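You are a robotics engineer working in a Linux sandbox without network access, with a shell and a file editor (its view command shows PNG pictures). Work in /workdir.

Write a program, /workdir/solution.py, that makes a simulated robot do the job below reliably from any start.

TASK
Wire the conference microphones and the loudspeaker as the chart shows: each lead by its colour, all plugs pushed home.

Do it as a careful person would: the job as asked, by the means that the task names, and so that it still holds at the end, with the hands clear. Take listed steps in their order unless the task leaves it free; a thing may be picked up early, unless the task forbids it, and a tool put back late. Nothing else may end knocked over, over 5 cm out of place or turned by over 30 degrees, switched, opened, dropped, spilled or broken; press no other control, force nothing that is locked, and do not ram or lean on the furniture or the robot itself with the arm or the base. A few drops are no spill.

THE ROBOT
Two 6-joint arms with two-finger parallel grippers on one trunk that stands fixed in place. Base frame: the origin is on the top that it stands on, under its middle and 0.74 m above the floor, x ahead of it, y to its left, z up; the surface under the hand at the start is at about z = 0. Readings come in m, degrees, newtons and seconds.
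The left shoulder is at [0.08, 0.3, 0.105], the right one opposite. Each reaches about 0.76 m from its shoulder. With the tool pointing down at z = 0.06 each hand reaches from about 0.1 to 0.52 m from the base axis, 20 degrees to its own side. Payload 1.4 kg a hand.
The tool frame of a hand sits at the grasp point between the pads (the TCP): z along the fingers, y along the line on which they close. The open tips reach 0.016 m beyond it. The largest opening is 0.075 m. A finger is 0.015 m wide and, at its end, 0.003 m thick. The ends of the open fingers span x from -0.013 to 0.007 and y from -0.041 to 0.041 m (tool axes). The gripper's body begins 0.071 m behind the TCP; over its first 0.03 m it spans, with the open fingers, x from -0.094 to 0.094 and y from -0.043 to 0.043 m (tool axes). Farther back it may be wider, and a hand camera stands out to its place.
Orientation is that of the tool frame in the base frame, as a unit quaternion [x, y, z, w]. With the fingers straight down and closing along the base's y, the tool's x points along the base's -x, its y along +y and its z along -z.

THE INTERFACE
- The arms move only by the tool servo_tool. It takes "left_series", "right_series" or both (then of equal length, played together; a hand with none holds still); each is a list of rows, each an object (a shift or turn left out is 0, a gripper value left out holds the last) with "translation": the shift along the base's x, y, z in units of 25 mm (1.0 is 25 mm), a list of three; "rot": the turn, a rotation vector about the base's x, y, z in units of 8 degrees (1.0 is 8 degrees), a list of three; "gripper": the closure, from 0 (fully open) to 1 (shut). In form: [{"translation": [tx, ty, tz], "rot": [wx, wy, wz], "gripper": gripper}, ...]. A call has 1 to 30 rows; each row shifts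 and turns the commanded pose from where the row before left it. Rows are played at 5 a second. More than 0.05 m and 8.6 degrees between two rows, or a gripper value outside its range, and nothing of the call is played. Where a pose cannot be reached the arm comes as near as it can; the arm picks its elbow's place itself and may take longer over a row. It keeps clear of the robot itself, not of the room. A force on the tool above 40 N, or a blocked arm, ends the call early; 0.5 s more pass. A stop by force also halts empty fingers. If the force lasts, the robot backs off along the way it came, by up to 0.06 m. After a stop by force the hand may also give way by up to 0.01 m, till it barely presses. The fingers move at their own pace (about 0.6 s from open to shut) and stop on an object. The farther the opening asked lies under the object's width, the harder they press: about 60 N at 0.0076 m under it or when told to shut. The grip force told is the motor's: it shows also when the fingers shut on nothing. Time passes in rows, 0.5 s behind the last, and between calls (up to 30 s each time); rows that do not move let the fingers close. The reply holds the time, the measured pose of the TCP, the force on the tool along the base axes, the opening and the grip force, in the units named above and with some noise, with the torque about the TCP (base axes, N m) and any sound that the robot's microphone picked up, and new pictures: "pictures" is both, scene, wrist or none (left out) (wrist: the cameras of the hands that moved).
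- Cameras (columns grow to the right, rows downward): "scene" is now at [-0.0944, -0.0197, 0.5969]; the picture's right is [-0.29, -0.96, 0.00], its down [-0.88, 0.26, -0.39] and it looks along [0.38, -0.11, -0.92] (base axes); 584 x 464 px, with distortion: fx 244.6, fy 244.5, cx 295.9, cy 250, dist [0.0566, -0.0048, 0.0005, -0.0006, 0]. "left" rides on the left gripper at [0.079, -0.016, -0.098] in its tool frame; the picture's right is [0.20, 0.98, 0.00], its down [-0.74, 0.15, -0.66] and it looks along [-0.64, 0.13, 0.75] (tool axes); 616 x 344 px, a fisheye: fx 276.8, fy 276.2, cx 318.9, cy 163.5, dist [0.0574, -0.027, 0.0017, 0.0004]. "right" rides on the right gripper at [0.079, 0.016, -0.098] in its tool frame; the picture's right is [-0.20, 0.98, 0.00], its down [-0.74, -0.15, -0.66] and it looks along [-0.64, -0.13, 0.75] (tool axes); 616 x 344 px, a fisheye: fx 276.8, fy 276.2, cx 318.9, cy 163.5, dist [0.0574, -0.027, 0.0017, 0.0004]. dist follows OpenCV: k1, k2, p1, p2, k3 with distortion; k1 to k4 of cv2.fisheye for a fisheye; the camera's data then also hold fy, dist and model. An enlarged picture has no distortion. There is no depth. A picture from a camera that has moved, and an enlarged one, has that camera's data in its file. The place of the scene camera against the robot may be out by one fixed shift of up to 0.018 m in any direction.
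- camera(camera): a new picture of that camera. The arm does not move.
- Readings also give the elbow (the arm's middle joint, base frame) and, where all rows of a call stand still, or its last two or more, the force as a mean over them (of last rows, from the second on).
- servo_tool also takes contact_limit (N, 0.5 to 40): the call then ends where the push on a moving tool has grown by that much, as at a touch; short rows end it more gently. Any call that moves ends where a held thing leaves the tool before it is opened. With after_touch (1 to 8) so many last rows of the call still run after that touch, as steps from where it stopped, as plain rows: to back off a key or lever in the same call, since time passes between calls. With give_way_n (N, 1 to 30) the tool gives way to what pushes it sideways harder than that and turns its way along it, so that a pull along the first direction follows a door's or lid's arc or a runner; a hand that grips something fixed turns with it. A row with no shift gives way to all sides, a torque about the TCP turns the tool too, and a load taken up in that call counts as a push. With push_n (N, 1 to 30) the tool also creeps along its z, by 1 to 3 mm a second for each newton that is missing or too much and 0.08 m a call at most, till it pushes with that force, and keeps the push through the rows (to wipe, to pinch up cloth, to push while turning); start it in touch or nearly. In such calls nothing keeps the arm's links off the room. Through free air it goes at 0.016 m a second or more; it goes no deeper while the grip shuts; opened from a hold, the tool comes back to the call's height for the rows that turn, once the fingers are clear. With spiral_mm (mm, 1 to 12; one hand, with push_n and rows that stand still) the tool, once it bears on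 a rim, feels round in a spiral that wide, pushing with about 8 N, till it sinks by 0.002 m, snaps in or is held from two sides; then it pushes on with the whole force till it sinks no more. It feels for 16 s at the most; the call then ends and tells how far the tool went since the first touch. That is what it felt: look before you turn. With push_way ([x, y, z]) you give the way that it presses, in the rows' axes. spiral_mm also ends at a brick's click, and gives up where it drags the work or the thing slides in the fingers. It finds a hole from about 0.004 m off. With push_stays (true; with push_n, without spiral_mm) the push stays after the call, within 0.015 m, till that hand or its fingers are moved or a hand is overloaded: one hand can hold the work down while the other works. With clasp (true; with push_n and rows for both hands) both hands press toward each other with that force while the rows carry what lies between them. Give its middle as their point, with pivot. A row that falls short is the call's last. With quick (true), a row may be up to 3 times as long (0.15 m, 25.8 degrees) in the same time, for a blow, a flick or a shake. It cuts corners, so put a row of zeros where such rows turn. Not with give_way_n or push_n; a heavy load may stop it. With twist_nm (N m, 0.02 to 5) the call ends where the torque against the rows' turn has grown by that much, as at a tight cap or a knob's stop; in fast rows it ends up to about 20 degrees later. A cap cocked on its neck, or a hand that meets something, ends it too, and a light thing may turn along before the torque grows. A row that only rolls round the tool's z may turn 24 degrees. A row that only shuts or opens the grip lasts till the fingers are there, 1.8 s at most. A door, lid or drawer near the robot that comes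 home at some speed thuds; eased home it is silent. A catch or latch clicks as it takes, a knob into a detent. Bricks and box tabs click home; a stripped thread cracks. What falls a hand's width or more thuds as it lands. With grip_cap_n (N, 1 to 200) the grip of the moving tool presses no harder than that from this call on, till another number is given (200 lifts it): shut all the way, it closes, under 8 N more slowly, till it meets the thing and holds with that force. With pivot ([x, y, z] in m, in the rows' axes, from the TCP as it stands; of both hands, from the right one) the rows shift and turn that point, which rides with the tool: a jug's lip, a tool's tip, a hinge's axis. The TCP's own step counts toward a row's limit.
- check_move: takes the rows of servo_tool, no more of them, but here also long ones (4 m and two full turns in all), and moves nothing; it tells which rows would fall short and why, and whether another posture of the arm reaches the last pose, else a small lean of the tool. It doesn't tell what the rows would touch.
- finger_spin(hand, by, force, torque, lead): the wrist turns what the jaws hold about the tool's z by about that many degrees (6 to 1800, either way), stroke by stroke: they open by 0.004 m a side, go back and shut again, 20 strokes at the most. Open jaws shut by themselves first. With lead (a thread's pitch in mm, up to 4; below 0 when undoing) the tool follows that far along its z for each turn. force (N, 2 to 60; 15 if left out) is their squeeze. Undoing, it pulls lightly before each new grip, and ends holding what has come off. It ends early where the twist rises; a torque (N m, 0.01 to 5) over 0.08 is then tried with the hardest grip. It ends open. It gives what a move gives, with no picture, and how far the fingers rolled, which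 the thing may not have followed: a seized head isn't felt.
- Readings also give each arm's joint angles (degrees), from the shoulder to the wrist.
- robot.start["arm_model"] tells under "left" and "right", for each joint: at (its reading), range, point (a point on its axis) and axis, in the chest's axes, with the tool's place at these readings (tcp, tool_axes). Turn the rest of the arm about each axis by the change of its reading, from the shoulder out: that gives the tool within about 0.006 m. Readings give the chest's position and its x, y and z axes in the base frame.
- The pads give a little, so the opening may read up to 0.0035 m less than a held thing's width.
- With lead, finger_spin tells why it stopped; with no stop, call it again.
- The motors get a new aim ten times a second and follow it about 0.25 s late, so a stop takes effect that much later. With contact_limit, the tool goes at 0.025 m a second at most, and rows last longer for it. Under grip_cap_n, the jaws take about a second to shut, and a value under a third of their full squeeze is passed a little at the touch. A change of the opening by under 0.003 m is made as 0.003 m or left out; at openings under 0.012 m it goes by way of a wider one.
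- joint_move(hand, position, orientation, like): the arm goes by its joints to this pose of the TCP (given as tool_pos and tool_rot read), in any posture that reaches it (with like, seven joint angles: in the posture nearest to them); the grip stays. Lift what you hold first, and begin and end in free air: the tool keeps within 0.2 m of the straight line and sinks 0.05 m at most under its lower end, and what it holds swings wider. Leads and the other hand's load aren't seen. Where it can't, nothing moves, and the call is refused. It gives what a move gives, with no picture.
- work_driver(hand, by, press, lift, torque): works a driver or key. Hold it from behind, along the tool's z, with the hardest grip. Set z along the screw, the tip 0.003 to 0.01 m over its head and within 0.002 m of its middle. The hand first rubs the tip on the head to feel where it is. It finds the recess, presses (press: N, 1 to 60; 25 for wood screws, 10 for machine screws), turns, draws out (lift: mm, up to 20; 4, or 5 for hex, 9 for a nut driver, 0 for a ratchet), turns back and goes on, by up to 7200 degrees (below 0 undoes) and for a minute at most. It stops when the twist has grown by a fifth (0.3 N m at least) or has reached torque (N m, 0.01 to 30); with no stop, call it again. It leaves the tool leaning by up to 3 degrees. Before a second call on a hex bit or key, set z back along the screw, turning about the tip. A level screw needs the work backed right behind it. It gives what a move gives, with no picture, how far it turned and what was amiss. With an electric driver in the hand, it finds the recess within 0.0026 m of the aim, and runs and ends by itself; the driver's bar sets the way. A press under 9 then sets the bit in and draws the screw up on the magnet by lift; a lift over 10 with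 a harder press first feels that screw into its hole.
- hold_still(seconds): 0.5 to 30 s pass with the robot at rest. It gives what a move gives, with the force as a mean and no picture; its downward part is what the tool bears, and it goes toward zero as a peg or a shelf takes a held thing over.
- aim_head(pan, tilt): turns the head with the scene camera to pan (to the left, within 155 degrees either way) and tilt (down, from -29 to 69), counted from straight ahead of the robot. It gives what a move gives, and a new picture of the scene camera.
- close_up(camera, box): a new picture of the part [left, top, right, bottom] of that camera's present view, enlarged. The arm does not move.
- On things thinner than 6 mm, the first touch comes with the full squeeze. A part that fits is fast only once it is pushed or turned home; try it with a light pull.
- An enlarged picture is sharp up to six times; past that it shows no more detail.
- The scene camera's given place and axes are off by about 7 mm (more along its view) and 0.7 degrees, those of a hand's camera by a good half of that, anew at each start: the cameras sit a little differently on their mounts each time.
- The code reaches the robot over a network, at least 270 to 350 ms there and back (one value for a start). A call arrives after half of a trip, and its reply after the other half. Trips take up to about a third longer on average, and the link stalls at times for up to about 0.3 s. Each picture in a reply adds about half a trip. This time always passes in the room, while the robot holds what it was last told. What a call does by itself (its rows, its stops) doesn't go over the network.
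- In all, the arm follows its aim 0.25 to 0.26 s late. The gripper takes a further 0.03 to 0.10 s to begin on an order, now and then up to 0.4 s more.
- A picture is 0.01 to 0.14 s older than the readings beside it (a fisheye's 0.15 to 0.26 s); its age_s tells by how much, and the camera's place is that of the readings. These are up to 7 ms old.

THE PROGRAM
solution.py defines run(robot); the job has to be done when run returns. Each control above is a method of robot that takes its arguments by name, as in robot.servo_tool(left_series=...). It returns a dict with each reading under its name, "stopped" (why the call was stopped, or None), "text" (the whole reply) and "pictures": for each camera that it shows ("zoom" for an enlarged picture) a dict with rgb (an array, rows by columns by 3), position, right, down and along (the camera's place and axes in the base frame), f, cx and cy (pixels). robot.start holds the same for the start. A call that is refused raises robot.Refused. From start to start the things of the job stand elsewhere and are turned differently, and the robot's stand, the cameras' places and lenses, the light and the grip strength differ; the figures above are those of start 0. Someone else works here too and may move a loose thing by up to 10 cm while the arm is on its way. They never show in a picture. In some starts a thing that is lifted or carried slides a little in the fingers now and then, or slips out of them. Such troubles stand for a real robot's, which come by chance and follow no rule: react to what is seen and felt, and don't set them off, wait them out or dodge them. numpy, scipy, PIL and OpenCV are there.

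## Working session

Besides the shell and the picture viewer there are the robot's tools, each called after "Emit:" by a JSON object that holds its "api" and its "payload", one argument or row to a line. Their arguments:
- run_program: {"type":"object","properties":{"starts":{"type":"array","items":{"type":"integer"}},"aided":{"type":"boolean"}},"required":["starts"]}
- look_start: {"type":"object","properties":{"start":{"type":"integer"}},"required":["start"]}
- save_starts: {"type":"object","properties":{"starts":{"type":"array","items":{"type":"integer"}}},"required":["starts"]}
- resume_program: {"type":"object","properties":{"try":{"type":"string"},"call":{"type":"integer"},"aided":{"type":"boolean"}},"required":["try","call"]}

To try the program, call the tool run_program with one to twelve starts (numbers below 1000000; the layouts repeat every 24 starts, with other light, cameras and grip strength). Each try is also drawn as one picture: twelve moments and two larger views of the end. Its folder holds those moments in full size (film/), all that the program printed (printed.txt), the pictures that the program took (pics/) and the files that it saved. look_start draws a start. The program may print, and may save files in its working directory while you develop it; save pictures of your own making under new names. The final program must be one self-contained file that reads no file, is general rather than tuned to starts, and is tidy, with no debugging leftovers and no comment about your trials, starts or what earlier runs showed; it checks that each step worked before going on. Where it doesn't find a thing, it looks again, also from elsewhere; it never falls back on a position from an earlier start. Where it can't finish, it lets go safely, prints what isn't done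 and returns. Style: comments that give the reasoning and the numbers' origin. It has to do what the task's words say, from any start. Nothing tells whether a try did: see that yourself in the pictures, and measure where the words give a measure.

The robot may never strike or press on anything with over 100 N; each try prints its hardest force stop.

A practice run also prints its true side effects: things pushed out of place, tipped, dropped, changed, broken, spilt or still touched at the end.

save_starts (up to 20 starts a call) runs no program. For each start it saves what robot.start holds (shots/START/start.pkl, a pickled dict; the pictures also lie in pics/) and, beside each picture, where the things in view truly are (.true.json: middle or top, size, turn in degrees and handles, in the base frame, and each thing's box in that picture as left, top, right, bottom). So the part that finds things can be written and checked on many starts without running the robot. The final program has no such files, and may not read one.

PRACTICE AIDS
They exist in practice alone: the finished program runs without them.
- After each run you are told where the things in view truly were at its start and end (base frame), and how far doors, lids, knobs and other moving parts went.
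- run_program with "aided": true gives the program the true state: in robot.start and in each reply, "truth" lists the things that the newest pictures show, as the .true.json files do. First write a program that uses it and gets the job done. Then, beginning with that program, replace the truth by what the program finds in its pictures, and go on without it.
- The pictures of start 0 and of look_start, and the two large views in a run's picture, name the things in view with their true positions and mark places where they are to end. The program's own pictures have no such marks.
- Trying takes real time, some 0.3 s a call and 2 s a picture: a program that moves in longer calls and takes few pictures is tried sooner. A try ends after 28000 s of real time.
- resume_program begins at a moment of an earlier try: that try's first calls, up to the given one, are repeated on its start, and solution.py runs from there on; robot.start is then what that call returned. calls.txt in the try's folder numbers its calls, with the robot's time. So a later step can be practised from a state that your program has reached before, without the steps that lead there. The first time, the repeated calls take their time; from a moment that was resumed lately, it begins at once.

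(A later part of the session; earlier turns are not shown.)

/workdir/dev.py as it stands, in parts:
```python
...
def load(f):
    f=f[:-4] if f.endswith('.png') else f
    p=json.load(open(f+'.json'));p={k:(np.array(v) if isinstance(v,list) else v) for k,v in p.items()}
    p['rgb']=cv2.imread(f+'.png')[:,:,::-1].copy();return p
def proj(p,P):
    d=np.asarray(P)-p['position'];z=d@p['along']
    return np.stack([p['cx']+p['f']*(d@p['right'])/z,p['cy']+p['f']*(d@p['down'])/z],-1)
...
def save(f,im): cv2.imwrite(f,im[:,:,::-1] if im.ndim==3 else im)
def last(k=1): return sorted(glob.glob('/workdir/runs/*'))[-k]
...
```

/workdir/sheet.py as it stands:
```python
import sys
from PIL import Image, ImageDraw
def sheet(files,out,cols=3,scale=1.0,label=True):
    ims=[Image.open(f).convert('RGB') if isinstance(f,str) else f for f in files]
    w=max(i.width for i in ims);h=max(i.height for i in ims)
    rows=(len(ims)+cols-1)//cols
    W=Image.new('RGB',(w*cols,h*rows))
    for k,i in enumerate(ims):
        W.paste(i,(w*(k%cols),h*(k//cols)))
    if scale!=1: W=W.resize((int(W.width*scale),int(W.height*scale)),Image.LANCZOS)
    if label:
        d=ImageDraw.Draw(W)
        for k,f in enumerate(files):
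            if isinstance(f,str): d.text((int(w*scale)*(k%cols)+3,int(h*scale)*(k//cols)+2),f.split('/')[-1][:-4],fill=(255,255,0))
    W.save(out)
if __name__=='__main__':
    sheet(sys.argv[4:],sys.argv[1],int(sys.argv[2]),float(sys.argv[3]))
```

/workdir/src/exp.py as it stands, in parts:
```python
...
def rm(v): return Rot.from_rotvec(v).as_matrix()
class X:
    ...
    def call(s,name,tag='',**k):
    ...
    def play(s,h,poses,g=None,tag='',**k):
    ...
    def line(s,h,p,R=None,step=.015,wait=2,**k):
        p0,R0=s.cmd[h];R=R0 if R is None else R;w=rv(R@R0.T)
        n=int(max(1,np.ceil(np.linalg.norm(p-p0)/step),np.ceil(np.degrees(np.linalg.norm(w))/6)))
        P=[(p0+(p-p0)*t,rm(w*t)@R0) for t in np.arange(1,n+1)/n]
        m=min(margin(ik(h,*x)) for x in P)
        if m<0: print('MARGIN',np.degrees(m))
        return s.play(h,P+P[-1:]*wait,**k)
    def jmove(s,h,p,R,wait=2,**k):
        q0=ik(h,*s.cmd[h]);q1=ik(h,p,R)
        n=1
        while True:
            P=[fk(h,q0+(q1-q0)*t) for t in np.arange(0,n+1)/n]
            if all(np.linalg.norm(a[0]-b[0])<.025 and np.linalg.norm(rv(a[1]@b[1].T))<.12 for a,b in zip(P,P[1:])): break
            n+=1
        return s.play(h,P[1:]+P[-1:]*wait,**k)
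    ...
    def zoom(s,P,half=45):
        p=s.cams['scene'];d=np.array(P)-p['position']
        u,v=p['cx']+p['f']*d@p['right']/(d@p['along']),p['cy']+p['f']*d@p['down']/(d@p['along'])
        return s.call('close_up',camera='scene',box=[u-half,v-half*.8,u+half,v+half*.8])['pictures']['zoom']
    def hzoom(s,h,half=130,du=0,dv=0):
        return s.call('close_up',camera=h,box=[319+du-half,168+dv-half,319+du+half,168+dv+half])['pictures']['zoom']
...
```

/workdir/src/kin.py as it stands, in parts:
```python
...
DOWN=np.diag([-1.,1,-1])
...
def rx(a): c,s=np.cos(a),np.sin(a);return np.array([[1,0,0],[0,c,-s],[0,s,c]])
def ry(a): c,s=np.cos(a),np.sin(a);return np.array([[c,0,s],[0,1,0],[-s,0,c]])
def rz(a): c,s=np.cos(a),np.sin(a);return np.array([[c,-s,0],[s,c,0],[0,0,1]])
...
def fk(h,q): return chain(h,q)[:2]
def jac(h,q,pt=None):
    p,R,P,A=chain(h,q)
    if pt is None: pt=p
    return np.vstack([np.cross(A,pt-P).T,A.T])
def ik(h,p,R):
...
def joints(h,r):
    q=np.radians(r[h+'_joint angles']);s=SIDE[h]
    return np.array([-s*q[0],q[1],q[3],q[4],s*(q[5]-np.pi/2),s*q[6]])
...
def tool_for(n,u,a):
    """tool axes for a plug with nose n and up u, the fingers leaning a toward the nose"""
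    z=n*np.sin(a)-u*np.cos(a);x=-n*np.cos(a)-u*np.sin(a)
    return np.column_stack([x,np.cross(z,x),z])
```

View /workdir/v/a.png

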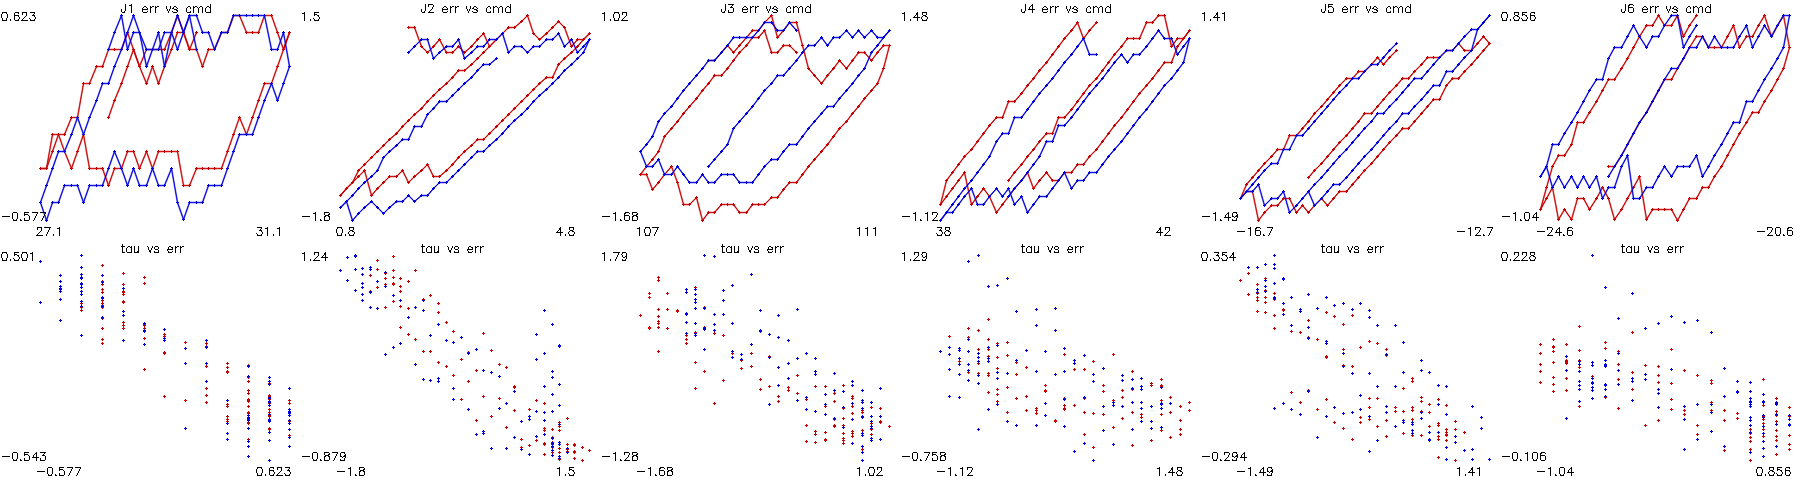

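View /workdir/v/b.png

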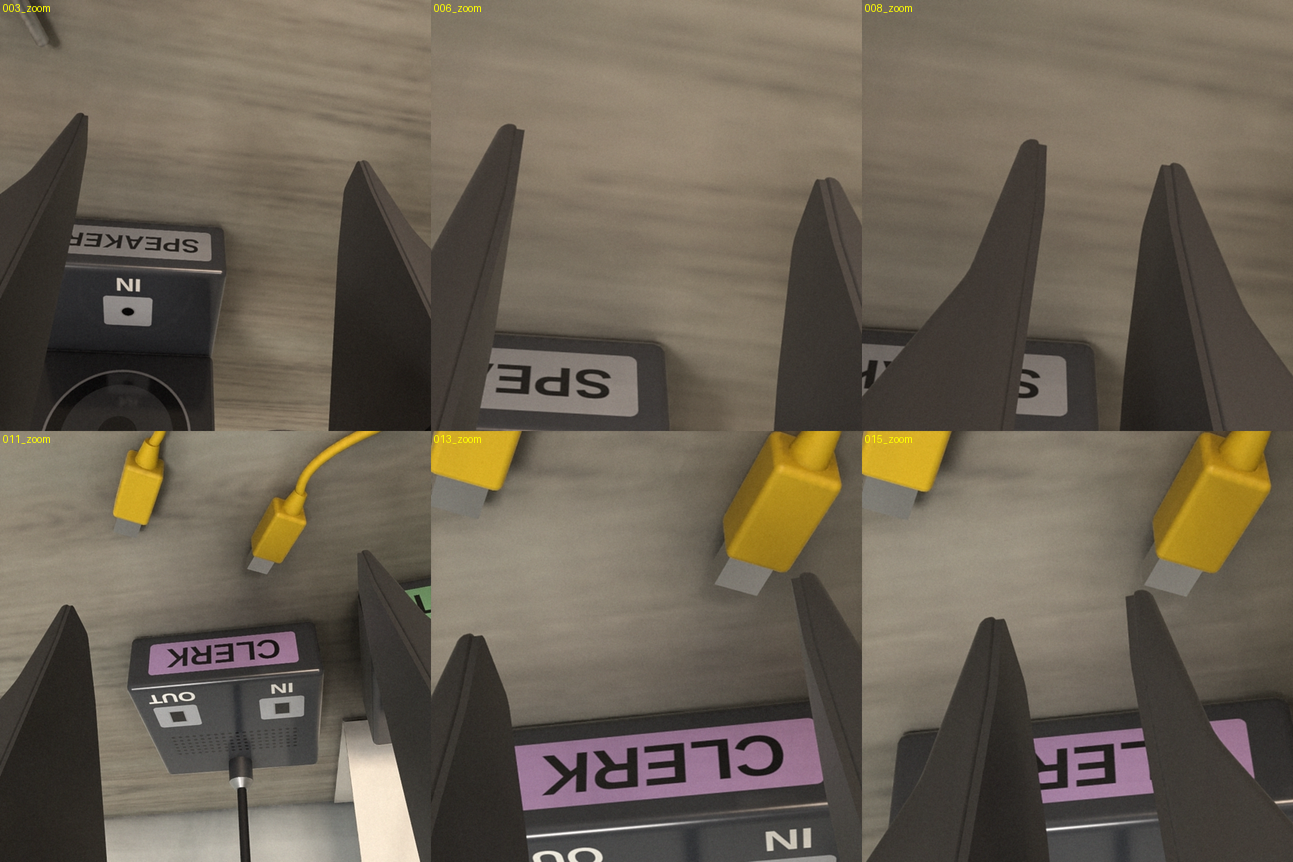

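```bash
cd /workdir
cat > src/e4.py <<'E'
G=np.array([-0.003,0,0.0085])
def run(robot):
    global print
    import builtins
    x=X(robot);h='right';o='left'
    print=lambda *a:None
    x.call('aim_head',pan=0,tilt=50)
    x.line('left',np.array([.27,.33,.13]))
    x.line(h,np.array([.27,-.33,.13]))
    # stiffness: light pushes on the table
    for R in (rz(-.6)@ry(-np.radians(35))@DOWN, rz(-.6)@rx(np.radians(40))@ry(-.3)@DOWN):
        P=np.array([.30,-.48,0.03])
        x.jmove(h,P+Z*.02,R,g=.85);x.line(h,P-Z*.04,R,step=.004,contact_limit=7)
        q0=ik(h,*x.cmd[h]);J=jac(h,q0)
        for F in list(range(3,25,3))+[15,10,5,0]:
            x.play(h,[fk(h,q0+J.T@[0,0,-F,0,0,0]/[80,80,80,40,20,20])]*4,tag='push')
        x.line(h,P+Z*.05)
    print=builtins.print
    P=np.array([.28,-.05,.135]);a=np.radians(110);n=np.array([np.cos(a),np.sin(a),0])
    R=tool_for(n,Z,np.radians(20));x.line(h,np.array([.27,-.33,.13]));x.jmove(h,P-R@G,R,g=.78)
    RL=tool_for(-n,Z,np.pi/2);x.jmove(o,P+n*.07-RL@G,RL,g=.6)
    x.hzoom(o,110)
    x.line(o,P+n*.022-RL@G,RL,step=.005);x.zoom(P,60);x.hzoom(o,110)
    x.line(h,P+Z*.06-n*.04-R@G,R,g=.5)
    RL=rm(n*np.pi/2)@RL;x.line(o,P+n*.022-RL@G,RL)
    R=tool_for(n,-Z,np.radians(125));print(np.degrees(ik(h,P-R@G,R)),np.degrees(ik(o,P-RL@G,RL)))
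    x.jmove(h,P+Z*.04-n*.04-R@G,R);x.line(h,P-R@G,R,step=.005);x.zoom(P,70);x.hzoom(h,110)
    x.line(o,P+n*.1-RL@G,RL);x.jmove(o,np.array([.27,.33,.15]),DOWN)
    # side views of the units
    x.line(h,P+Z*.03-n*.04-R@G,R)
    R=tool_for(np.array([.5,.866,0]),Z,np.radians(40));x.jmove(h,np.array([.3,-.05,.2]),R,g=0,pictures='wrist')
    R=tool_for(np.array([.5,-.866,0]),Z,np.radians(40));x.jmove(h,np.array([.25,-.3,.15]),DOWN)
    x.jmove(o,np.array([.38,.1,.2]),R,g=0,pictures='wrist')
    x.jmove(h,np.array([.33,-.2,.1]),ry(-np.radians(35))@DOWN);x.call('camera',camera=o);x.hzoom(o,165)
E
cat src/kin.py src/exp.py src/e4.py > solution.py
```

```text
(no output)
```

Emit:
{"api": "run_program", "payload": {
  "starts": [1],
  "aided": true
}}

```text
start 1: the program ran to its end; ended at 131 s after 55 calls; force stops 0; side effects: none; picture: runs/010_start1/film.png
truly, at the start (base frame, m): white lead middle [0.189, 0.273, 0.003]; white plug middle [0.281, 0.306, 0.008], turned -92.0 degrees; white plug middle [0.278, 0.234, 0.008], turned -92.0 degrees; red lead middle [0.219, 0.085, 0.006]; red plug middle [0.307, 0.132, 0.008], turned -84.0 degrees; red plug middle [0.309, 0.061, 0.008], turned -82.0 degrees; blue lead middle [0.237, -0.045, 0.005]; blue plug middle [0.332, -0.021, 0.008], turned -95.0 degrees; blue plug middle [0.322, -0.091, 0.008], turned -97.0 degrees; yellow lead middle [0.256, -0.285, 0.003]; yellow plug middle [0.308, -0.204, 0.008], turned -55.0 degrees; yellow plug middle [0.349, -0.263, 0.008], turned -55.0 degrees; loudspeaker middle [0.472, 0.301, 0.076], turned -88.0 degrees; clerk microphone middle [0.459, -0.357, 0.115], turned -89.0 degrees; control unit middle [0.463, 0.13, 0.021], turned -90.0 degrees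; guest microphone middle [0.463, -0.2, 0.115], turned -90.0 degrees
truly, at the end (base frame, m): white lead middle [0.189, 0.273, 0.003]; white plug middle [0.281, 0.306, 0.008], turned -92.0 degrees; white plug middle [0.278, 0.234, 0.008], turned -92.0 degrees; red lead middle [0.219, 0.085, 0.006]; red plug middle [0.307, 0.132, 0.008], turned -84.0 degrees; red plug middle [0.309, 0.061, 0.008], turned -82.0 degrees; blue lead middle [0.237, -0.045, 0.005]; blue plug middle [0.332, -0.021, 0.008], turned -95.0 degrees; blue plug middle [0.322, -0.091, 0.008], turned -97.0 degrees; yellow lead middle [0.256, -0.285, 0.003]; yellow plug middle [0.308, -0.204, 0.008], turned -55.0 degrees; yellow plug middle [0.349, -0.263, 0.008], turned -55.0 degrees; guest microphone middle [0.463, -0.2, 0.115], turned -90.0 degrees; control unit middle [0.463, 0.13, 0.021], turned -90.0 degrees; chair microphone middle [0.463, -0.05, 0.115], turned -90.0 degrees; clerk microphone middle [0.459, -0.357, 0.115], turned -89.0 degrees
34  p [ 276.2 -337.5  132.5] e [-6.2  7.5 -2.5] [ 1.   1.6 -0.9] F [ 0.9 -3.7  1.6] o 0.0109  
35  p [279.2 -56.5 140.1] e [2.8 1.1 1.9] [-1.2 -0.3  1.1] F [-4.4 -3.4 -3.4] o 0.0158  
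36  p [263.2  22.  129. ] e [-10.    1.8   3. ] [-1.6 -0.7 -1. ] F [ 3.7 -2.5 -0.1] o 0.0304  
38  p [266.5 -17.4 124.2] e [ 3.1 -3.9  7.8] [-2.  -1.1  1. ] F [-2.4  4.   1.4] o 0.0304  
MARGIN -0.33987844198093947
41  p [293.1 -92.6 197.9] e [ 2.5 -0.4  4.1] [-0.2  0.3  0.2] F [-3.6 -1.2 -3.8] o 0.037  
42  p [267.3 -24.6 132.7] e [-0.6  2.2  2.3] [-0.5 -0.2  0.4] F [-2.4  0.6  3.5] o 0.0304  
[ 18.6   8.6 116.2  57.2  55.  -87.6] [-40.8  13.  155.1 -78.1 -29.2  90. ]
43  p [293.1 -93.  185.4] e [ 2.4  0.5 -3.1] [ 0.8  1.6 -1.5] F [0.1 0.1 2.1] o 0.037  
44  p [286.8 -58.4 141.2] e [-5.   3.5  1.1] [ 1.1  0.6 -0.5] F [ 3.8 -1.3  1.1] o 0.037  
47  p [245.2  47.1 129.3] e [-5.1  3.8  5.7] [-0.5 -1.1 -0. ] F [ 2.8 -3.  -3. ] o 0.0304  
48  p [273.7 321.6 141.6] e [-3.7  8.4  8.4] [ 1.3 -1.8 -1. ] F [ 0.  -1.  -3.2] o 0.0304  
49  p [292.  -92.9 170.2] e [3.5 0.4 2.1] [ 0.3  0.1 -0.2] F [-5.7  1.5 -1.3] o 0.037  
50  p [295.7 -55.1 184.4] e [ 4.3  5.1 15.6] [ 1.6 -3.4  0.5] F [ 0.6 -0.4 -2.5] o 0.0749  
51  p [ 259.1 -297.5  148.4] e [-9.1 -2.5  1.6] [-0.7  1.1 -1.3] F [3.2 1.2 1.9] o 0.0749  
52  p [374.9 105.4 197. ] e [ 5.1 -5.4  3. ] [-1.6 -1.8 -2. ] F [-4.9  2.3 -3.6] o 0.0749  
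53  p [ 329.9 -201.1   99.4] e [0.1 1.1 0.6] [ 0.5 -1.6 -0.9] F [4.  0.9 2.1] o 0.0749
```

```bash
cd /workdir; cat > t2.py <<'E'
import sys;sys.path.insert(0,'src')
from kin import *
from dev import *
import pickle
np.set_printoptions(precision=2,suppress=True,linewidth=200)
L=pickle.load(open(last()+'/log.pkl','rb'));h='right'
S=[l for l in L if l['tag']=='push']
qc=np.degrees([ik(h,*l['cmd'][h]) for l in S]);q=np.array([joints(h,l['r']) for l in S])
tau=np.array([jac(h,a).T@np.r_[l['r'].get(h+'_mean force',l['r'][h+'_force']),l['r'][h+'_wrist_torque']] for a,l in zip(q,S)]);q=np.degrees(q)
for i,l in enumerate(S): print((qc-q)[i],tau[i],l['r'][h+'_mean force'] if h+'_mean force' in l['r'] else l['r']['stopped'])
print('K',np.array([np.polyfit(np.radians(qc-q)[:,j],tau[:,j],1) for j in range(6)]).T)
E
python3 t2.py; d=$(ls -d runs/* | tail -1);python3 sheet.py v/a.png 4 .75 $d/pics/*zoom.png $(ls $d/pics/*right.png | tail -1) $(ls $d/pics/*left.png | tail -2); ls $d/pics/*png
```

```text
[ 0.03  0.59  0.68  0.42 -0.01  0.05] [ 0.31 -0.87 -0.84 -0.2   0.11  0.03] [0.1, 1.07, 3.3]
[-0.07  1.1   1.36  0.86 -0.11  0.14] [ 0.12 -1.58 -1.97 -0.68 -0.03  0.1 ] [0.73, -0.23, 5.55]
[ 0.03  1.7   2.04  1.3  -0.11  0.13] [ 0.12 -2.55 -2.8  -0.83 -0.08  0.11] [-0.07, 0.52, 9.37]
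[-0.07  2.31  2.63  1.75 -0.11  0.23] [ 0.06 -3.37 -3.51 -0.95 -0.06  0.06] [-0.83, 0.92, 12.68]
[-0.07  3.11  2.91  2.69 -0.1   0.22] [ 0.11 -4.43 -4.29 -1.05 -0.07  0.07] [-2.07, 2.1, 16.93]
[ 0.03  3.32  3.6   3.13 -0.2   0.21] [ 0.29 -5.   -4.54 -0.97  0.03  0.03] [-2.86, 3.51, 19.49]
[-0.07  3.82  3.98  3.98 -0.2   0.3 ] [ 0.11 -6.12 -5.59 -1.28 -0.06  0.08] [-3.93, 3.4, 23.61]
[ 0.03  4.53  4.17  4.62 -0.3   0.29] [ 0.19 -6.69 -5.89 -1.24 -0.01  0.04] [-4.8, 4.56, 26.28]
[ 0.03  2.91  2.41  3.29 -0.2   0.22] [ 0.28 -4.53 -3.17 -0.29 -0.01  0.05] [-5.58, 5.52, 18.5]
[-0.07  2.41  1.37  2.55 -0.21  0.23] [ 0.17 -3.25 -1.75  0.15 -0.01  0.14] [-6.05, 4.88, 13.76]
[-0.17  1.5   0.23  1.81 -0.11  0.25] [-0.03 -1.51 -0.44  0.31 -0.1   0.09] [-4.2, 2.91, 6.67]
[ 0.03  0.59 -0.81  1.07 -0.11  0.26] [-0.01  0.12  0.76  0.45 -0.08  0.1 ] [-2.08, 1.31, 0.05]
[-0.06  0.53  0.41 -0.24 -0.86  0.12] [ 0.27 -0.27  0.42  0.45  0.23 -0.05] [-1.07, 1.95, 1.57]
[ 0.04  0.99  0.8  -0.38 -1.76  0.37] [ 0.23 -0.68 -0.04  0.41  0.43 -0.12] [-0.58, 1.44, 3.12]
[ 0.04  1.55  1.18 -0.52 -2.47  0.61] [-0.07 -1.32 -0.93  0.2   0.58 -0.15] [-0.19, -0.28, 5.22]
[ 0.14  2.11  1.57 -0.66 -3.28  0.86] [-0.36 -2.1  -1.76  0.07  0.71 -0.22] [-0.07, -1.47, 7.89]
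[ 0.04  2.57  1.96 -0.8  -4.08  1.01] [-0.26 -2.74 -2.16  0.23  1.   -0.3 ] [0.04, -1.3, 10.54]
[ 0.04  3.03  2.34 -0.94 -4.99  1.25] [-0.6  -3.68 -3.03  0.13  1.19 -0.33] [-0.28, -2.39, 13.69]
[ 0.14  3.48  2.73 -1.08 -6.1   1.5 ] [-0.43 -4.1  -2.94  0.47  1.43 -0.41] [-0.88, -1.25, 15.78]
[ 0.34  3.94  3.11 -1.22 -7.3   1.74] [-0.66 -4.71 -3.57  0.41  1.58 -0.46] [-0.92, -2.22, 17.93]
[ 0.34  2.37  1.96 -0.8  -4.68  1.11] [-0.73 -3.5  -2.52  0.32  1.01 -0.2 ] [-2.06, -1.78, 13.15]
[ 0.34  1.43  1.31 -0.56 -3.27  0.7 ] [-0.44 -2.29 -1.39  0.36  0.66 -0.13] [-1.99, -0.39, 8.73]
[ 0.24  0.6   0.67 -0.33 -1.96  0.39] [-0.09 -1.21 -0.41  0.38  0.38 -0.01] [-1.81, 0.8, 4.77]
[ 0.24 -0.23  0.02  0.01 -0.55  0.08] [-0.53 -0.54 -0.63 -0.2  -0.06  0.08] [-0.94, -1.59, 1.51]
K [[-97.14 -80.86 -78.33 -15.42 -13.67 -20.08]
 [  0.03   0.17   0.22   0.08  -0.06   0.12]]
runs/010_start1/pics/000_left.png
runs/010_start1/pics/000_right.png
runs/010_start1/pics/000_scene.png
runs/010_start1/pics/001_scene.png
runs/010_start1/pics/050_zoom.png
runs/010_start1/pics/052_zoom.png
runs/010_start1/pics/053_zoom.png
runs/010_start1/pics/060_zoom.png
runs/010_start1/pics/061_zoom.png
runs/010_start1/pics/067_right.png
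runs/010_start1/pics/070_left.png
runs/010_start1/pics/073_left.png
runs/010_start1/pics/074_zoom.png
```

View /workdir/v/a.png

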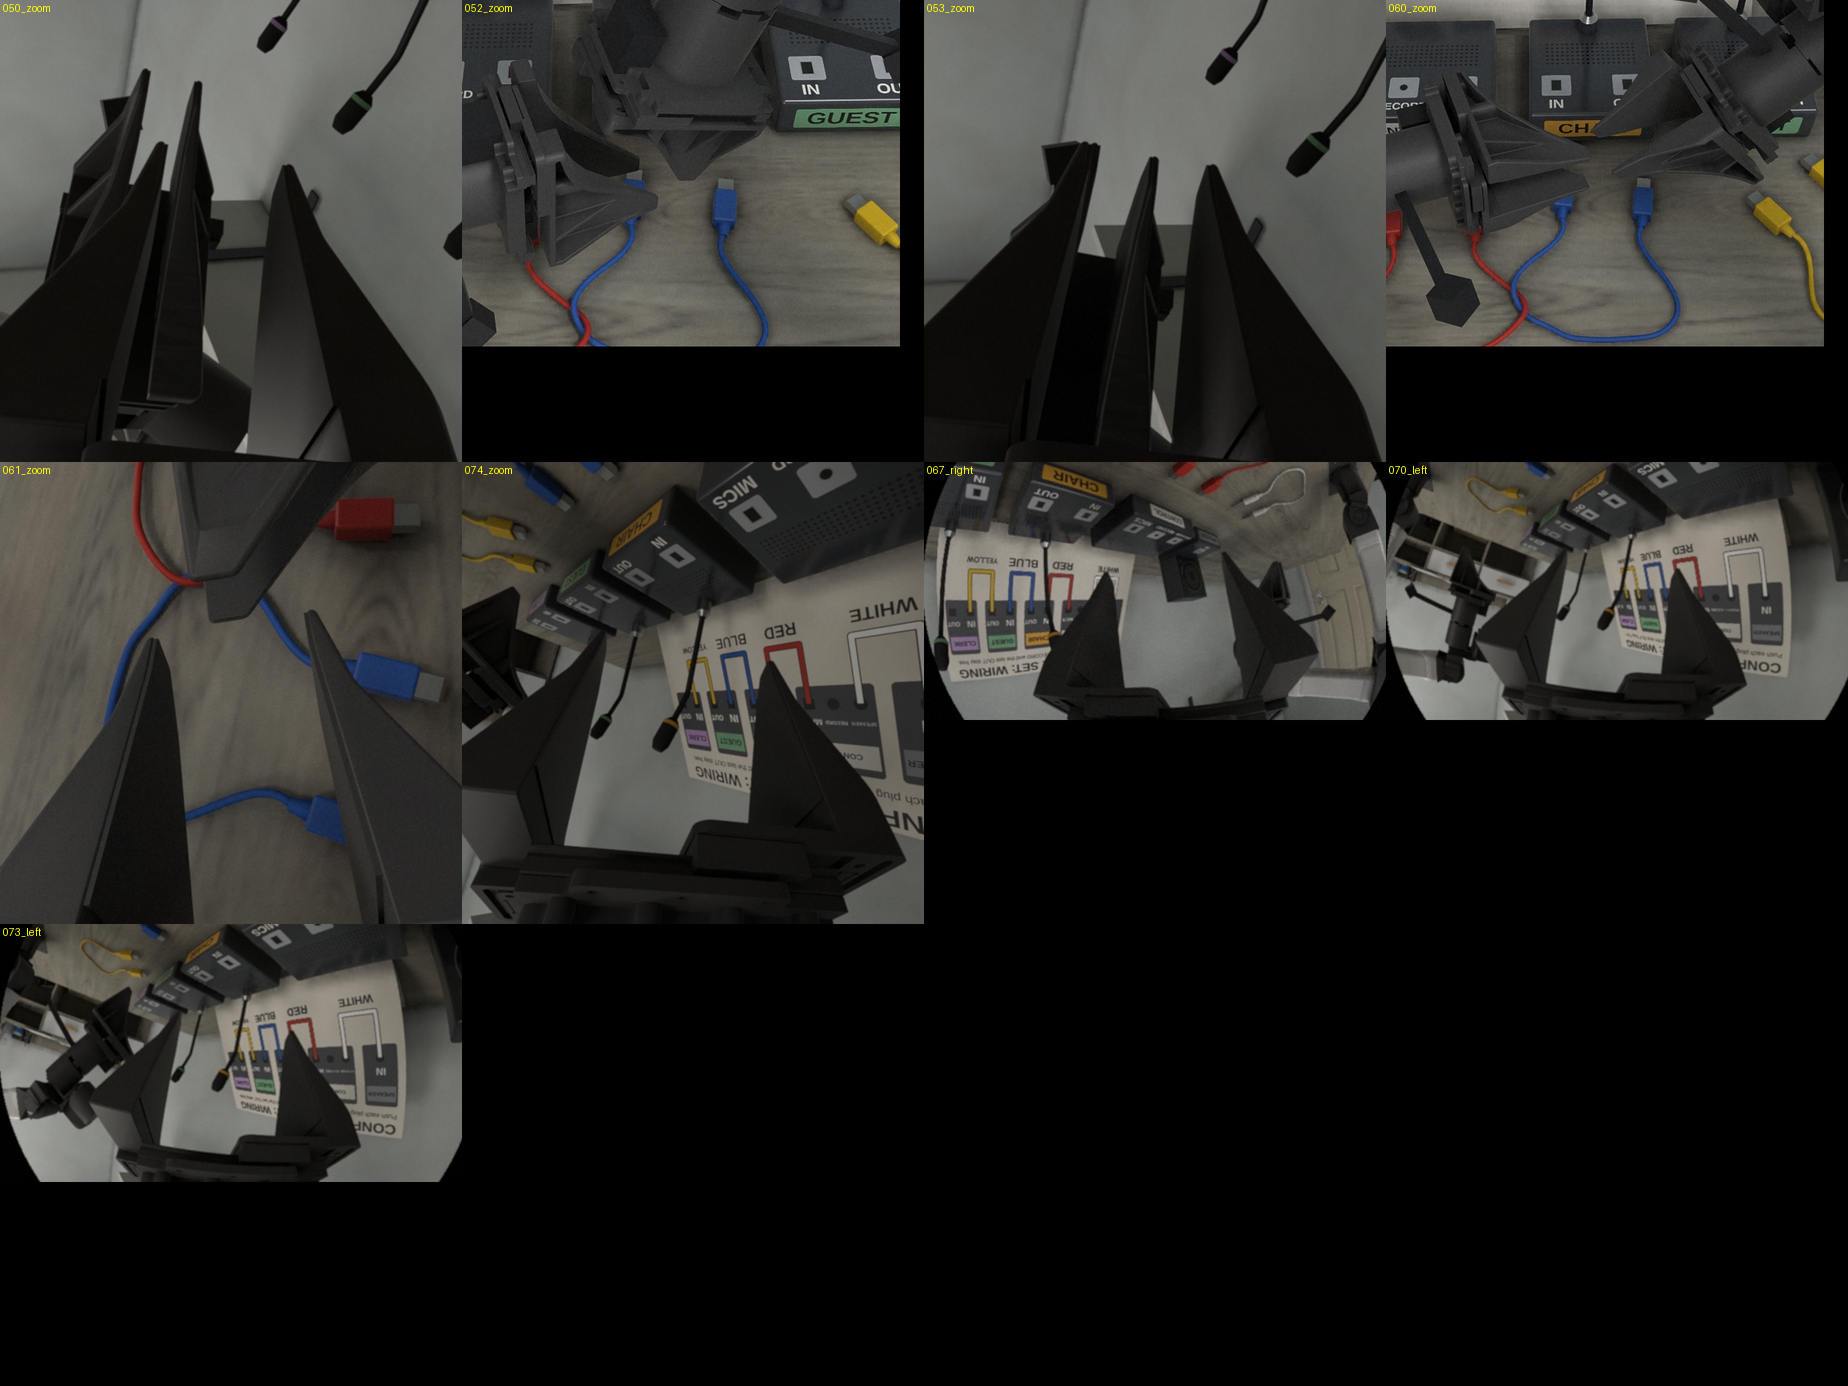

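```bash
cd /workdir
cat > t3.py <<'E'
from dev import *
from scipy.optimize import least_squares
from scipy.spatial.transform import Rotation as Rot
def moved(p,x):
    q=dict(p);R=Rot.from_rotvec(x[3:]).as_matrix();q['position']=p['position']+x[:3]
    for k in('right','down','along'):q[k]=R@p[k]
    return q
def plane(p,O,A,B,a0,a1,b0,b1,res):
    b,a=np.meshgrid(np.arange(b1,b0,-res),np.arange(a0,a1,res),indexing='ij')
    uv=proj(p,np.array(O)+a[...,None]*np.array(A)+b[...,None]*np.array(B)).astype(np.float32)
    im=np.clip(cv2.remap(p['rgb'],uv[...,0],uv[...,1],cv2.INTER_CUBIC)*1.4,0,255).astype(np.uint8)
    st=res*50
    for v in np.arange(np.ceil(a0/st)*st,a1,st):
        x=int(round((v-a0)/res));im[::4,min(x,im.shape[1]-1)]=(0,255,0);cv2.putText(im,'%d'%round(v*1000),(x,10),0,.35,(255,255,0))
    for v in np.arange(np.ceil(b0/st)*st,b1,st):
        y=int(round((b1-v)/res));im[min(y,im.shape[0]-1),::4]=(0,255,0);cv2.putText(im,'%d'%round(v*1000),(0,y),0,.35,(255,255,0))
    return im
if __name__=='__main__':
    z3=load('runs/005_start1/pics/003_zoom');z4=load('runs/005_start1/pics/004_zoom')
    obs=[(z3,(.436,.186,.042),(174,183)),(z3,(.436,.13,.042),(295,181)),(z3,(.436,.074,.042),(415.5,179.5)),(z4,(.436,-.016,.042),(220,177)),(z4,(.436,-.084,.042),(367,174.5)),(z4,(.436,-.166,.042),(545,172))]
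    s=least_squares(lambda x:np.r_[np.concatenate([proj(moved(p,x),P)-u for p,P,u in obs]),x[:3]/.015,x[3:]/.008],np.zeros(6));print(s.x,s.fun)
    p=load('runs/010_start1/pics/074_zoom')
    o=[((.436,.074,.042),(755,514)),((.436,-.016,.042),(680,556)),((.436,-.084,.042),(640,571)),((.436,-.166,.042),(605,591))]
    t=least_squares(lambda x:np.r_[np.concatenate([proj(moved(p,x),P)-(np.array(u)-462)/.75 for P,u in o]),x[:3]/.007,x[3:]/.05],np.zeros(6));print(t.x,t.fun)
    a=plane(moved(p,t.x),(.463,-.05,0),(1,0,0),(0,0,1),-.1,.12,0,.26,.0004)
    n=np.array([np.cos(np.radians(6)),np.sin(np.radians(6)),0])
    b=plane(moved(load('runs/005_start1/pics/006_zoom'),s.x),(.307,.132,.015),(n[1],-n[0],0),n,-.015,.015,-.035,.03,.0001)
    n=np.array([np.cos(np.radians(-2)),np.sin(np.radians(-2)),0])
    c=plane(moved(load('runs/005_start1/pics/007_zoom'),s.x),(.278,.234,.0075),(n[1],-n[0],0),n,-.015,.015,-.042,.04,.0001)
    d=plane(moved(z4,s.x),(.398,-.05,0),(0,-1,0),(0,0,1),-.065,.065,-.005,.05,.0002)
    e=plane(moved(z3,s.x),(.398,.13,0),(0,-1,0),(0,0,1),-.065,.065,-.005,.05,.0002)
    d=np.vstack([d,e])
    save('v/a.png',np.hstack([np.pad(i,((0,830-i.shape[0]),(0,0),(0,0))) for i in (a,b,c,d)]))
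    # chart corners
    z2=moved(load('runs/005_start1/pics/002_zoom'),s.x)
    ray=lambda p,u,v:p['along']+p['right']*(u-p['cx'])/p['f']+p['down']*(v-p['cy'])/p['f']
    r=ray(z2,268,359);B=z2['position']-r*z2['position'][2]/r[2];print('foot',B)
    for lo,hi in (((126,357),(99,76)),((493,350),(512,65))):
        r=ray(z2,*lo);B=z2['position']-r*z2['position'][2]/r[2];r=ray(z2,*hi);print(B,z2['position']+r*(B[1]-z2['position'][1])/r[1])
    r=ray(z2,550,255);print('table end',z2['position']-r*z2['position'][2]/r[2])
E
python3 t3.py
```

```text
[-0.0066412  -0.00082753 -0.00717952  0.0112044   0.00211953 -0.00876428] [-0.16587417 -0.18034324 -0.19954817  0.03129086  0.30688618 -0.25766801
  0.16559108 -0.03402348  0.23429212  0.29171316 -0.33934734  0.16864222
 -0.44274637 -0.05516837 -0.47863456  1.40054951  0.26494127 -1.09553454]
[-0.00725895  0.00535692  0.00066912 -0.03511085  0.06380306  0.0596018 ] [ 0.80186856  0.80440266 -1.57341347 -3.28827617 -0.07357948  2.99285386
  0.80194786 -0.45633953 -1.03699235  0.76527466  0.09558905 -0.70221698
  1.27606122  1.19203602]
foot [0.55933831 0.02821658 0.        ]
[0.56620443 0.19374821 0.        ] [0.71054595 0.19374821 0.25877301]
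[ 0.5687018  -0.23403541  0.        ] [ 0.73030405 -0.23403541  0.25441865]
table end [ 0.74682428 -0.34102323  0.        ]
```

View /workdir/v/a.png

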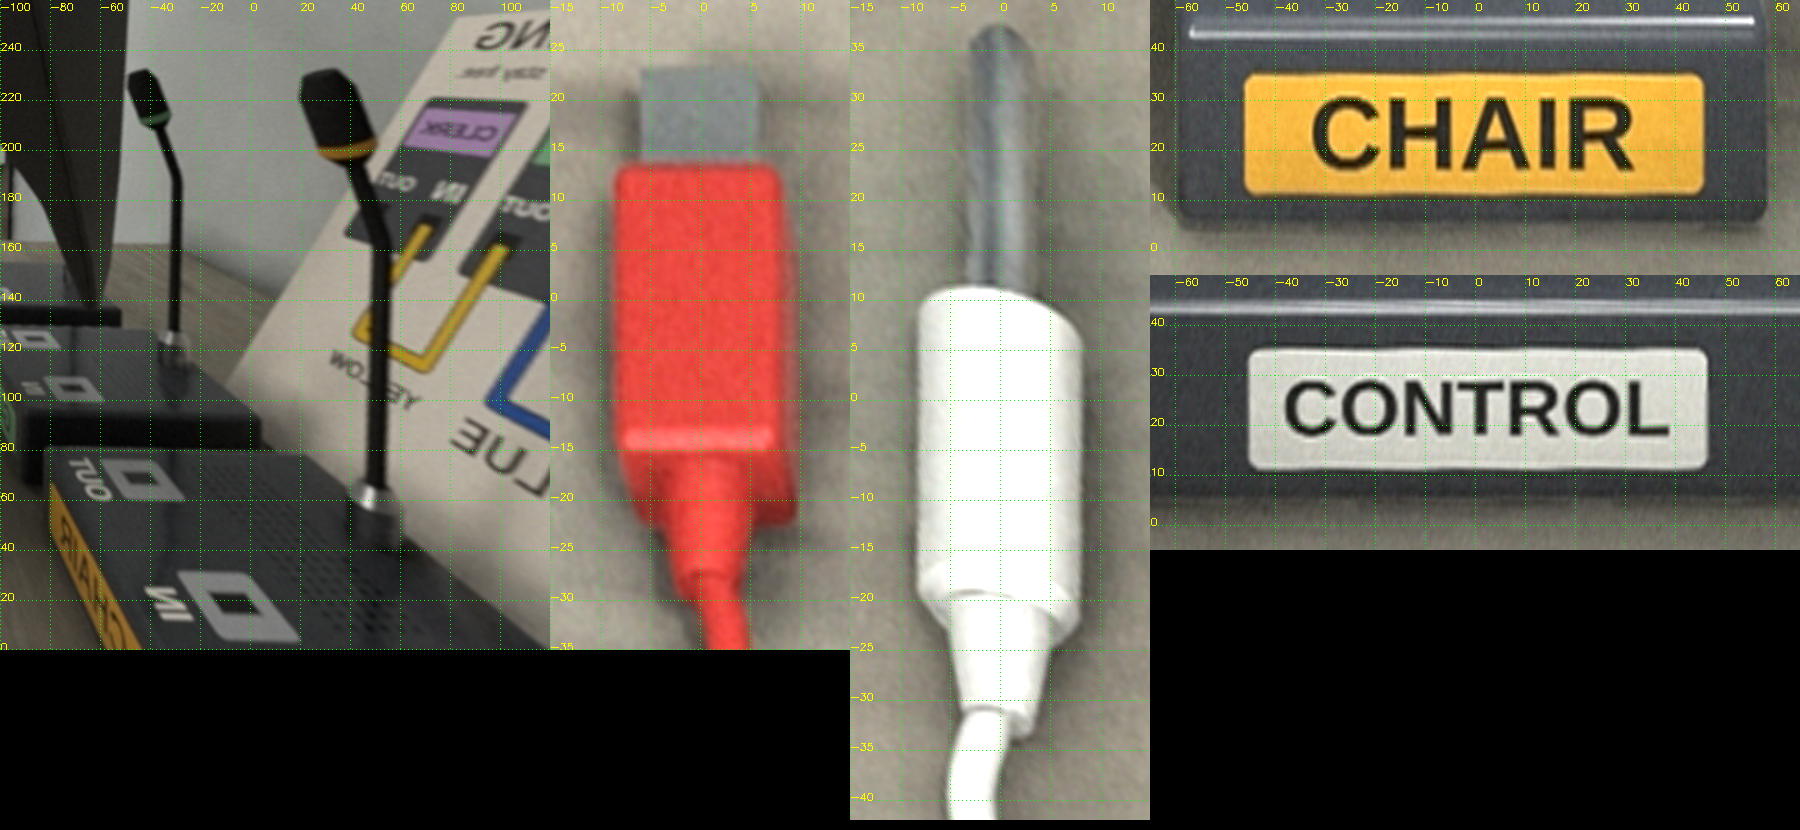

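```bash
cd /workdir
cat > t4.py <<'E'
from t3 import *
import pickle
sys=__import__('sys');sys.path.insert(0,'src');from kin import *
d='runs/009_start2';L=pickle.load(open(d+'/log.pkl','rb'));F=sorted(glob.glob(d+'/pics/*zoom.png'))
st=[];r=None
for l in L:
    if 'left_tool_pos' in l['r']: r=l['r']
    if l['name']=='close_up': st.append((l['k']['camera'],r))
# pad corners picked by eye: (picture, finger side, front corner, back corner)
ims=[]
for k in (1,2,4,5):
    p=load(F[k]);ims.append(np.clip(p['rgb'][150:450]*2.,0,255).astype(np.uint8));print(k,st[k][1][st[k][0]+'_opening'],p['f'])
save('v/a.png',np.vstack([np.hstack(ims[:2]),np.hstack(ims[2:])]))
for k in (1,4):
    h,r=st[k];p=load(F[k]);R=Rot.from_quat(r[h+'_tool_rot']).as_matrix()
    print(h,np.round(R.T@(p['position']-r[h+'_tool_pos']),4),np.round(R.T@np.column_stack([p['right'],p['down'],p['along']]),3).T)
E
python3 t4.py; python3 -c "
import pickle,numpy as np
from scipy.spatial.transform import Rotation as Rot
for h in ('left','right'):
  A=[]
  for s in range(24):
    r=pickle.load(open(f'shots/{s}/start.pkl','rb'));p=r['pictures'][h];R=Rot.from_quat(r[h+'_tool_rot']).as_matrix()
    A.append(np.r_[R.T@(p['position']-r[h+'_tool_pos']),R.T@p['right'],R.T@p['down'],R.T@p['along'],p['f'],p['cx'],p['cy']])
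  print(np.round(np.mean(A,0),4).tolist(),np.round(np.std(A,0),4).tolist())
for s in range(24):
    r=pickle.load(open(f'shots/{s}/start.pkl','rb'));p=r['pictures']['scene'];print(s,r['left_tool_pos'],r['right_tool_pos'],p['f'],p['cx'],p['cy'],p['dist'][0],p['rgb'].shape,r['head pan, tilt'])
"
```

```text
1 0.0381 1499.8
2 0.015 1499.8
4 0.0381 1499.8
5 0.015 1499.8
left [ 0.078  -0.0164 -0.0981] [[ 0.203  0.979  0.   ]
 [-0.739  0.153 -0.656]
 [-0.642  0.133  0.755]]
right [ 0.0784  0.0162 -0.0978] [[-0.205  0.979  0.001]
 [-0.739 -0.154 -0.656]
 [-0.642 -0.135  0.755]]
[0.0785, -0.0162, -0.098, 0.2024, 0.9793, -0.0, -0.7384, 0.1526, -0.6568, -0.6432, 0.133, 0.754, 276.8, 318.9, 163.5] [0.0007, 0.0004, 0.0005, 0.0013, 0.0003, 0.0014, 0.0007, 0.0014, 0.0009, 0.0009, 0.0012, 0.0008, 0.0, 0.0, 0.0]
[0.0787, 0.0164, -0.0975, -0.2034, 0.9791, 0.0002, -0.7382, -0.1532, -0.6569, -0.6431, -0.1338, 0.754, 276.8, 318.9, 163.5] [0.0003, 0.0002, 0.0002, 0.0012, 0.0002, 0.0011, 0.0007, 0.0009, 0.0007, 0.0008, 0.0014, 0.0006, 0.0, 0.0, 0.0]
0 [0.3994, 0.2933, 0.1181] [0.3085, -0.2933, 0.1249] 244.6 295.9 250.0 0.0566 (464, 584, 3) [-16.6, 66.9]
1 [0.3987, 0.2922, 0.1174] [0.3069, -0.2925, 0.1245] 257.8 295.9 250.0 0.0566 (464, 584, 3) [7.8, 60.1]
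2 [0.3994, 0.2925, 0.1251] [0.4256, -0.2913, 0.1599] 241.5 295.9 250.0 0.0566 (464, 584, 3) [-5.2, 61.2]
3 [0.3986, 0.292, 0.1179] [0.3082, -0.2933, 0.1249] 296.6 295.9 250.0 0.0566 (464, 584, 3) [-13.1, 52.7]
4 [0.399, 0.2916, 0.1219] [0.4, -0.2928, 0.1266] 277.2 295.9 250.0 0.0566 (464, 584, 3) [2.6, 58.2]
5 [0.3985, 0.2919, 0.1173] [0.3075, -0.2937, 0.1245] 225.4 295.9 250.0 0.0566 (464, 584, 3) [-7.4, 56.5]
6 [0.3999, 0.292, 0.1183] [0.3078, -0.2933, 0.1253] 272.2 295.9 250.0 0.0566 (464, 584, 3) [5.7, 57.5]
7 [0.4004, 0.2921, 0.1284] [0.4272, -0.2937, 0.1573] 317.8 295.9 250.0 0.0566 (464, 584, 3) [-3.5, 57.6]
8 [0.4, 0.2927, 0.1167] [0.307, -0.2928, 0.1245] 278.3 295.9 250.0 0.0566 (464, 584, 3) [1.2, 57.5]
9 [0.399, 0.2915, 0.1165] [0.4003, -0.2935, 0.1232] 272.8 295.9 250.0 0.0566 (464, 584, 3) [-6.4, 60.3]
10 [0.3995, 0.2918, 0.1222] [0.3905, -0.2225, 0.1284] 316.3 295.9 250.0 0.0566 (464, 584, 3) [4.0, 55.5]
11 [0.3979, 0.292, 0.1188] [0.3985, -0.2928, 0.1246] 226.7 295.9 250.0 0.0566 (464, 584, 3) [-7.8, 60.6]
12 [0.3976, 0.2922, 0.1146] [0.4002, -0.2929, 0.1219] 292.6 295.9 250.0 0.0566 (464, 584, 3) [-3.1, 58.7]
13 [0.3999, 0.2921, 0.1171] [0.3086, -0.2927, 0.124] 311.8 295.9 250.0 0.0566 (464, 584, 3) [-5.3, 57.8]
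14 [0.3991, 0.2918, 0.117] [0.3082, -0.2933, 0.1247] 267.0 295.9 250.0 0.0566 (464, 584, 3) [-8.4, 54.0]
15 [0.4, 0.292, 0.1278] [0.405, -0.2958, 0.136] 235.0 295.9 250.0 0.0566 (464, 584, 3) [-5.2, 51.1]
16 [0.3975, 0.2926, 0.1172] [0.399, -0.2921, 0.1231] 239.0 295.9 250.0 0.0566 (464, 584, 3) [-15.0, 65.5]
17 [0.3987, 0.293, 0.1197] [0.3065, -0.2929, 0.1244] 287.4 295.9 250.0 0.0566 (464, 584, 3) [-22.5, 59.1]
18 [0.3988, 0.2919, 0.127] [0.4139, -0.2141, 0.1528] 241.5 295.9 250.0 0.0566 (464, 584, 3) [9.0, 49.6]
19 [0.3967, 0.2919, 0.1192] [0.3074, -0.2932, 0.1241] 270.5 295.9 250.0 0.0566 (464, 584, 3) [-13.1, 60.5]
20 [0.3992, 0.2924, 0.125] [0.3097, -0.2934, 0.2928] 243.9 295.9 250.0 0.0566 (464, 584, 3) [18.1, 62.0]
21 [0.4001, 0.293, 0.1185] [0.4263, -0.2838, 0.1546] 284.0 295.9 250.0 0.0566 (464, 584, 3) [6.8, 53.7]
22 [0.3993, 0.2921, 0.1179] [0.3083, -0.2924, 0.1244] 225.0 295.9 250.0 0.0566 (464, 584, 3) [-13.1, 47.0]
23 [0.3991, 0.2917, 0.1167] [0.3003, -0.2413, 0.1261] 234.2 295.9 250.0 0.0566 (464, 584, 3) [31.8, 64.4]
```

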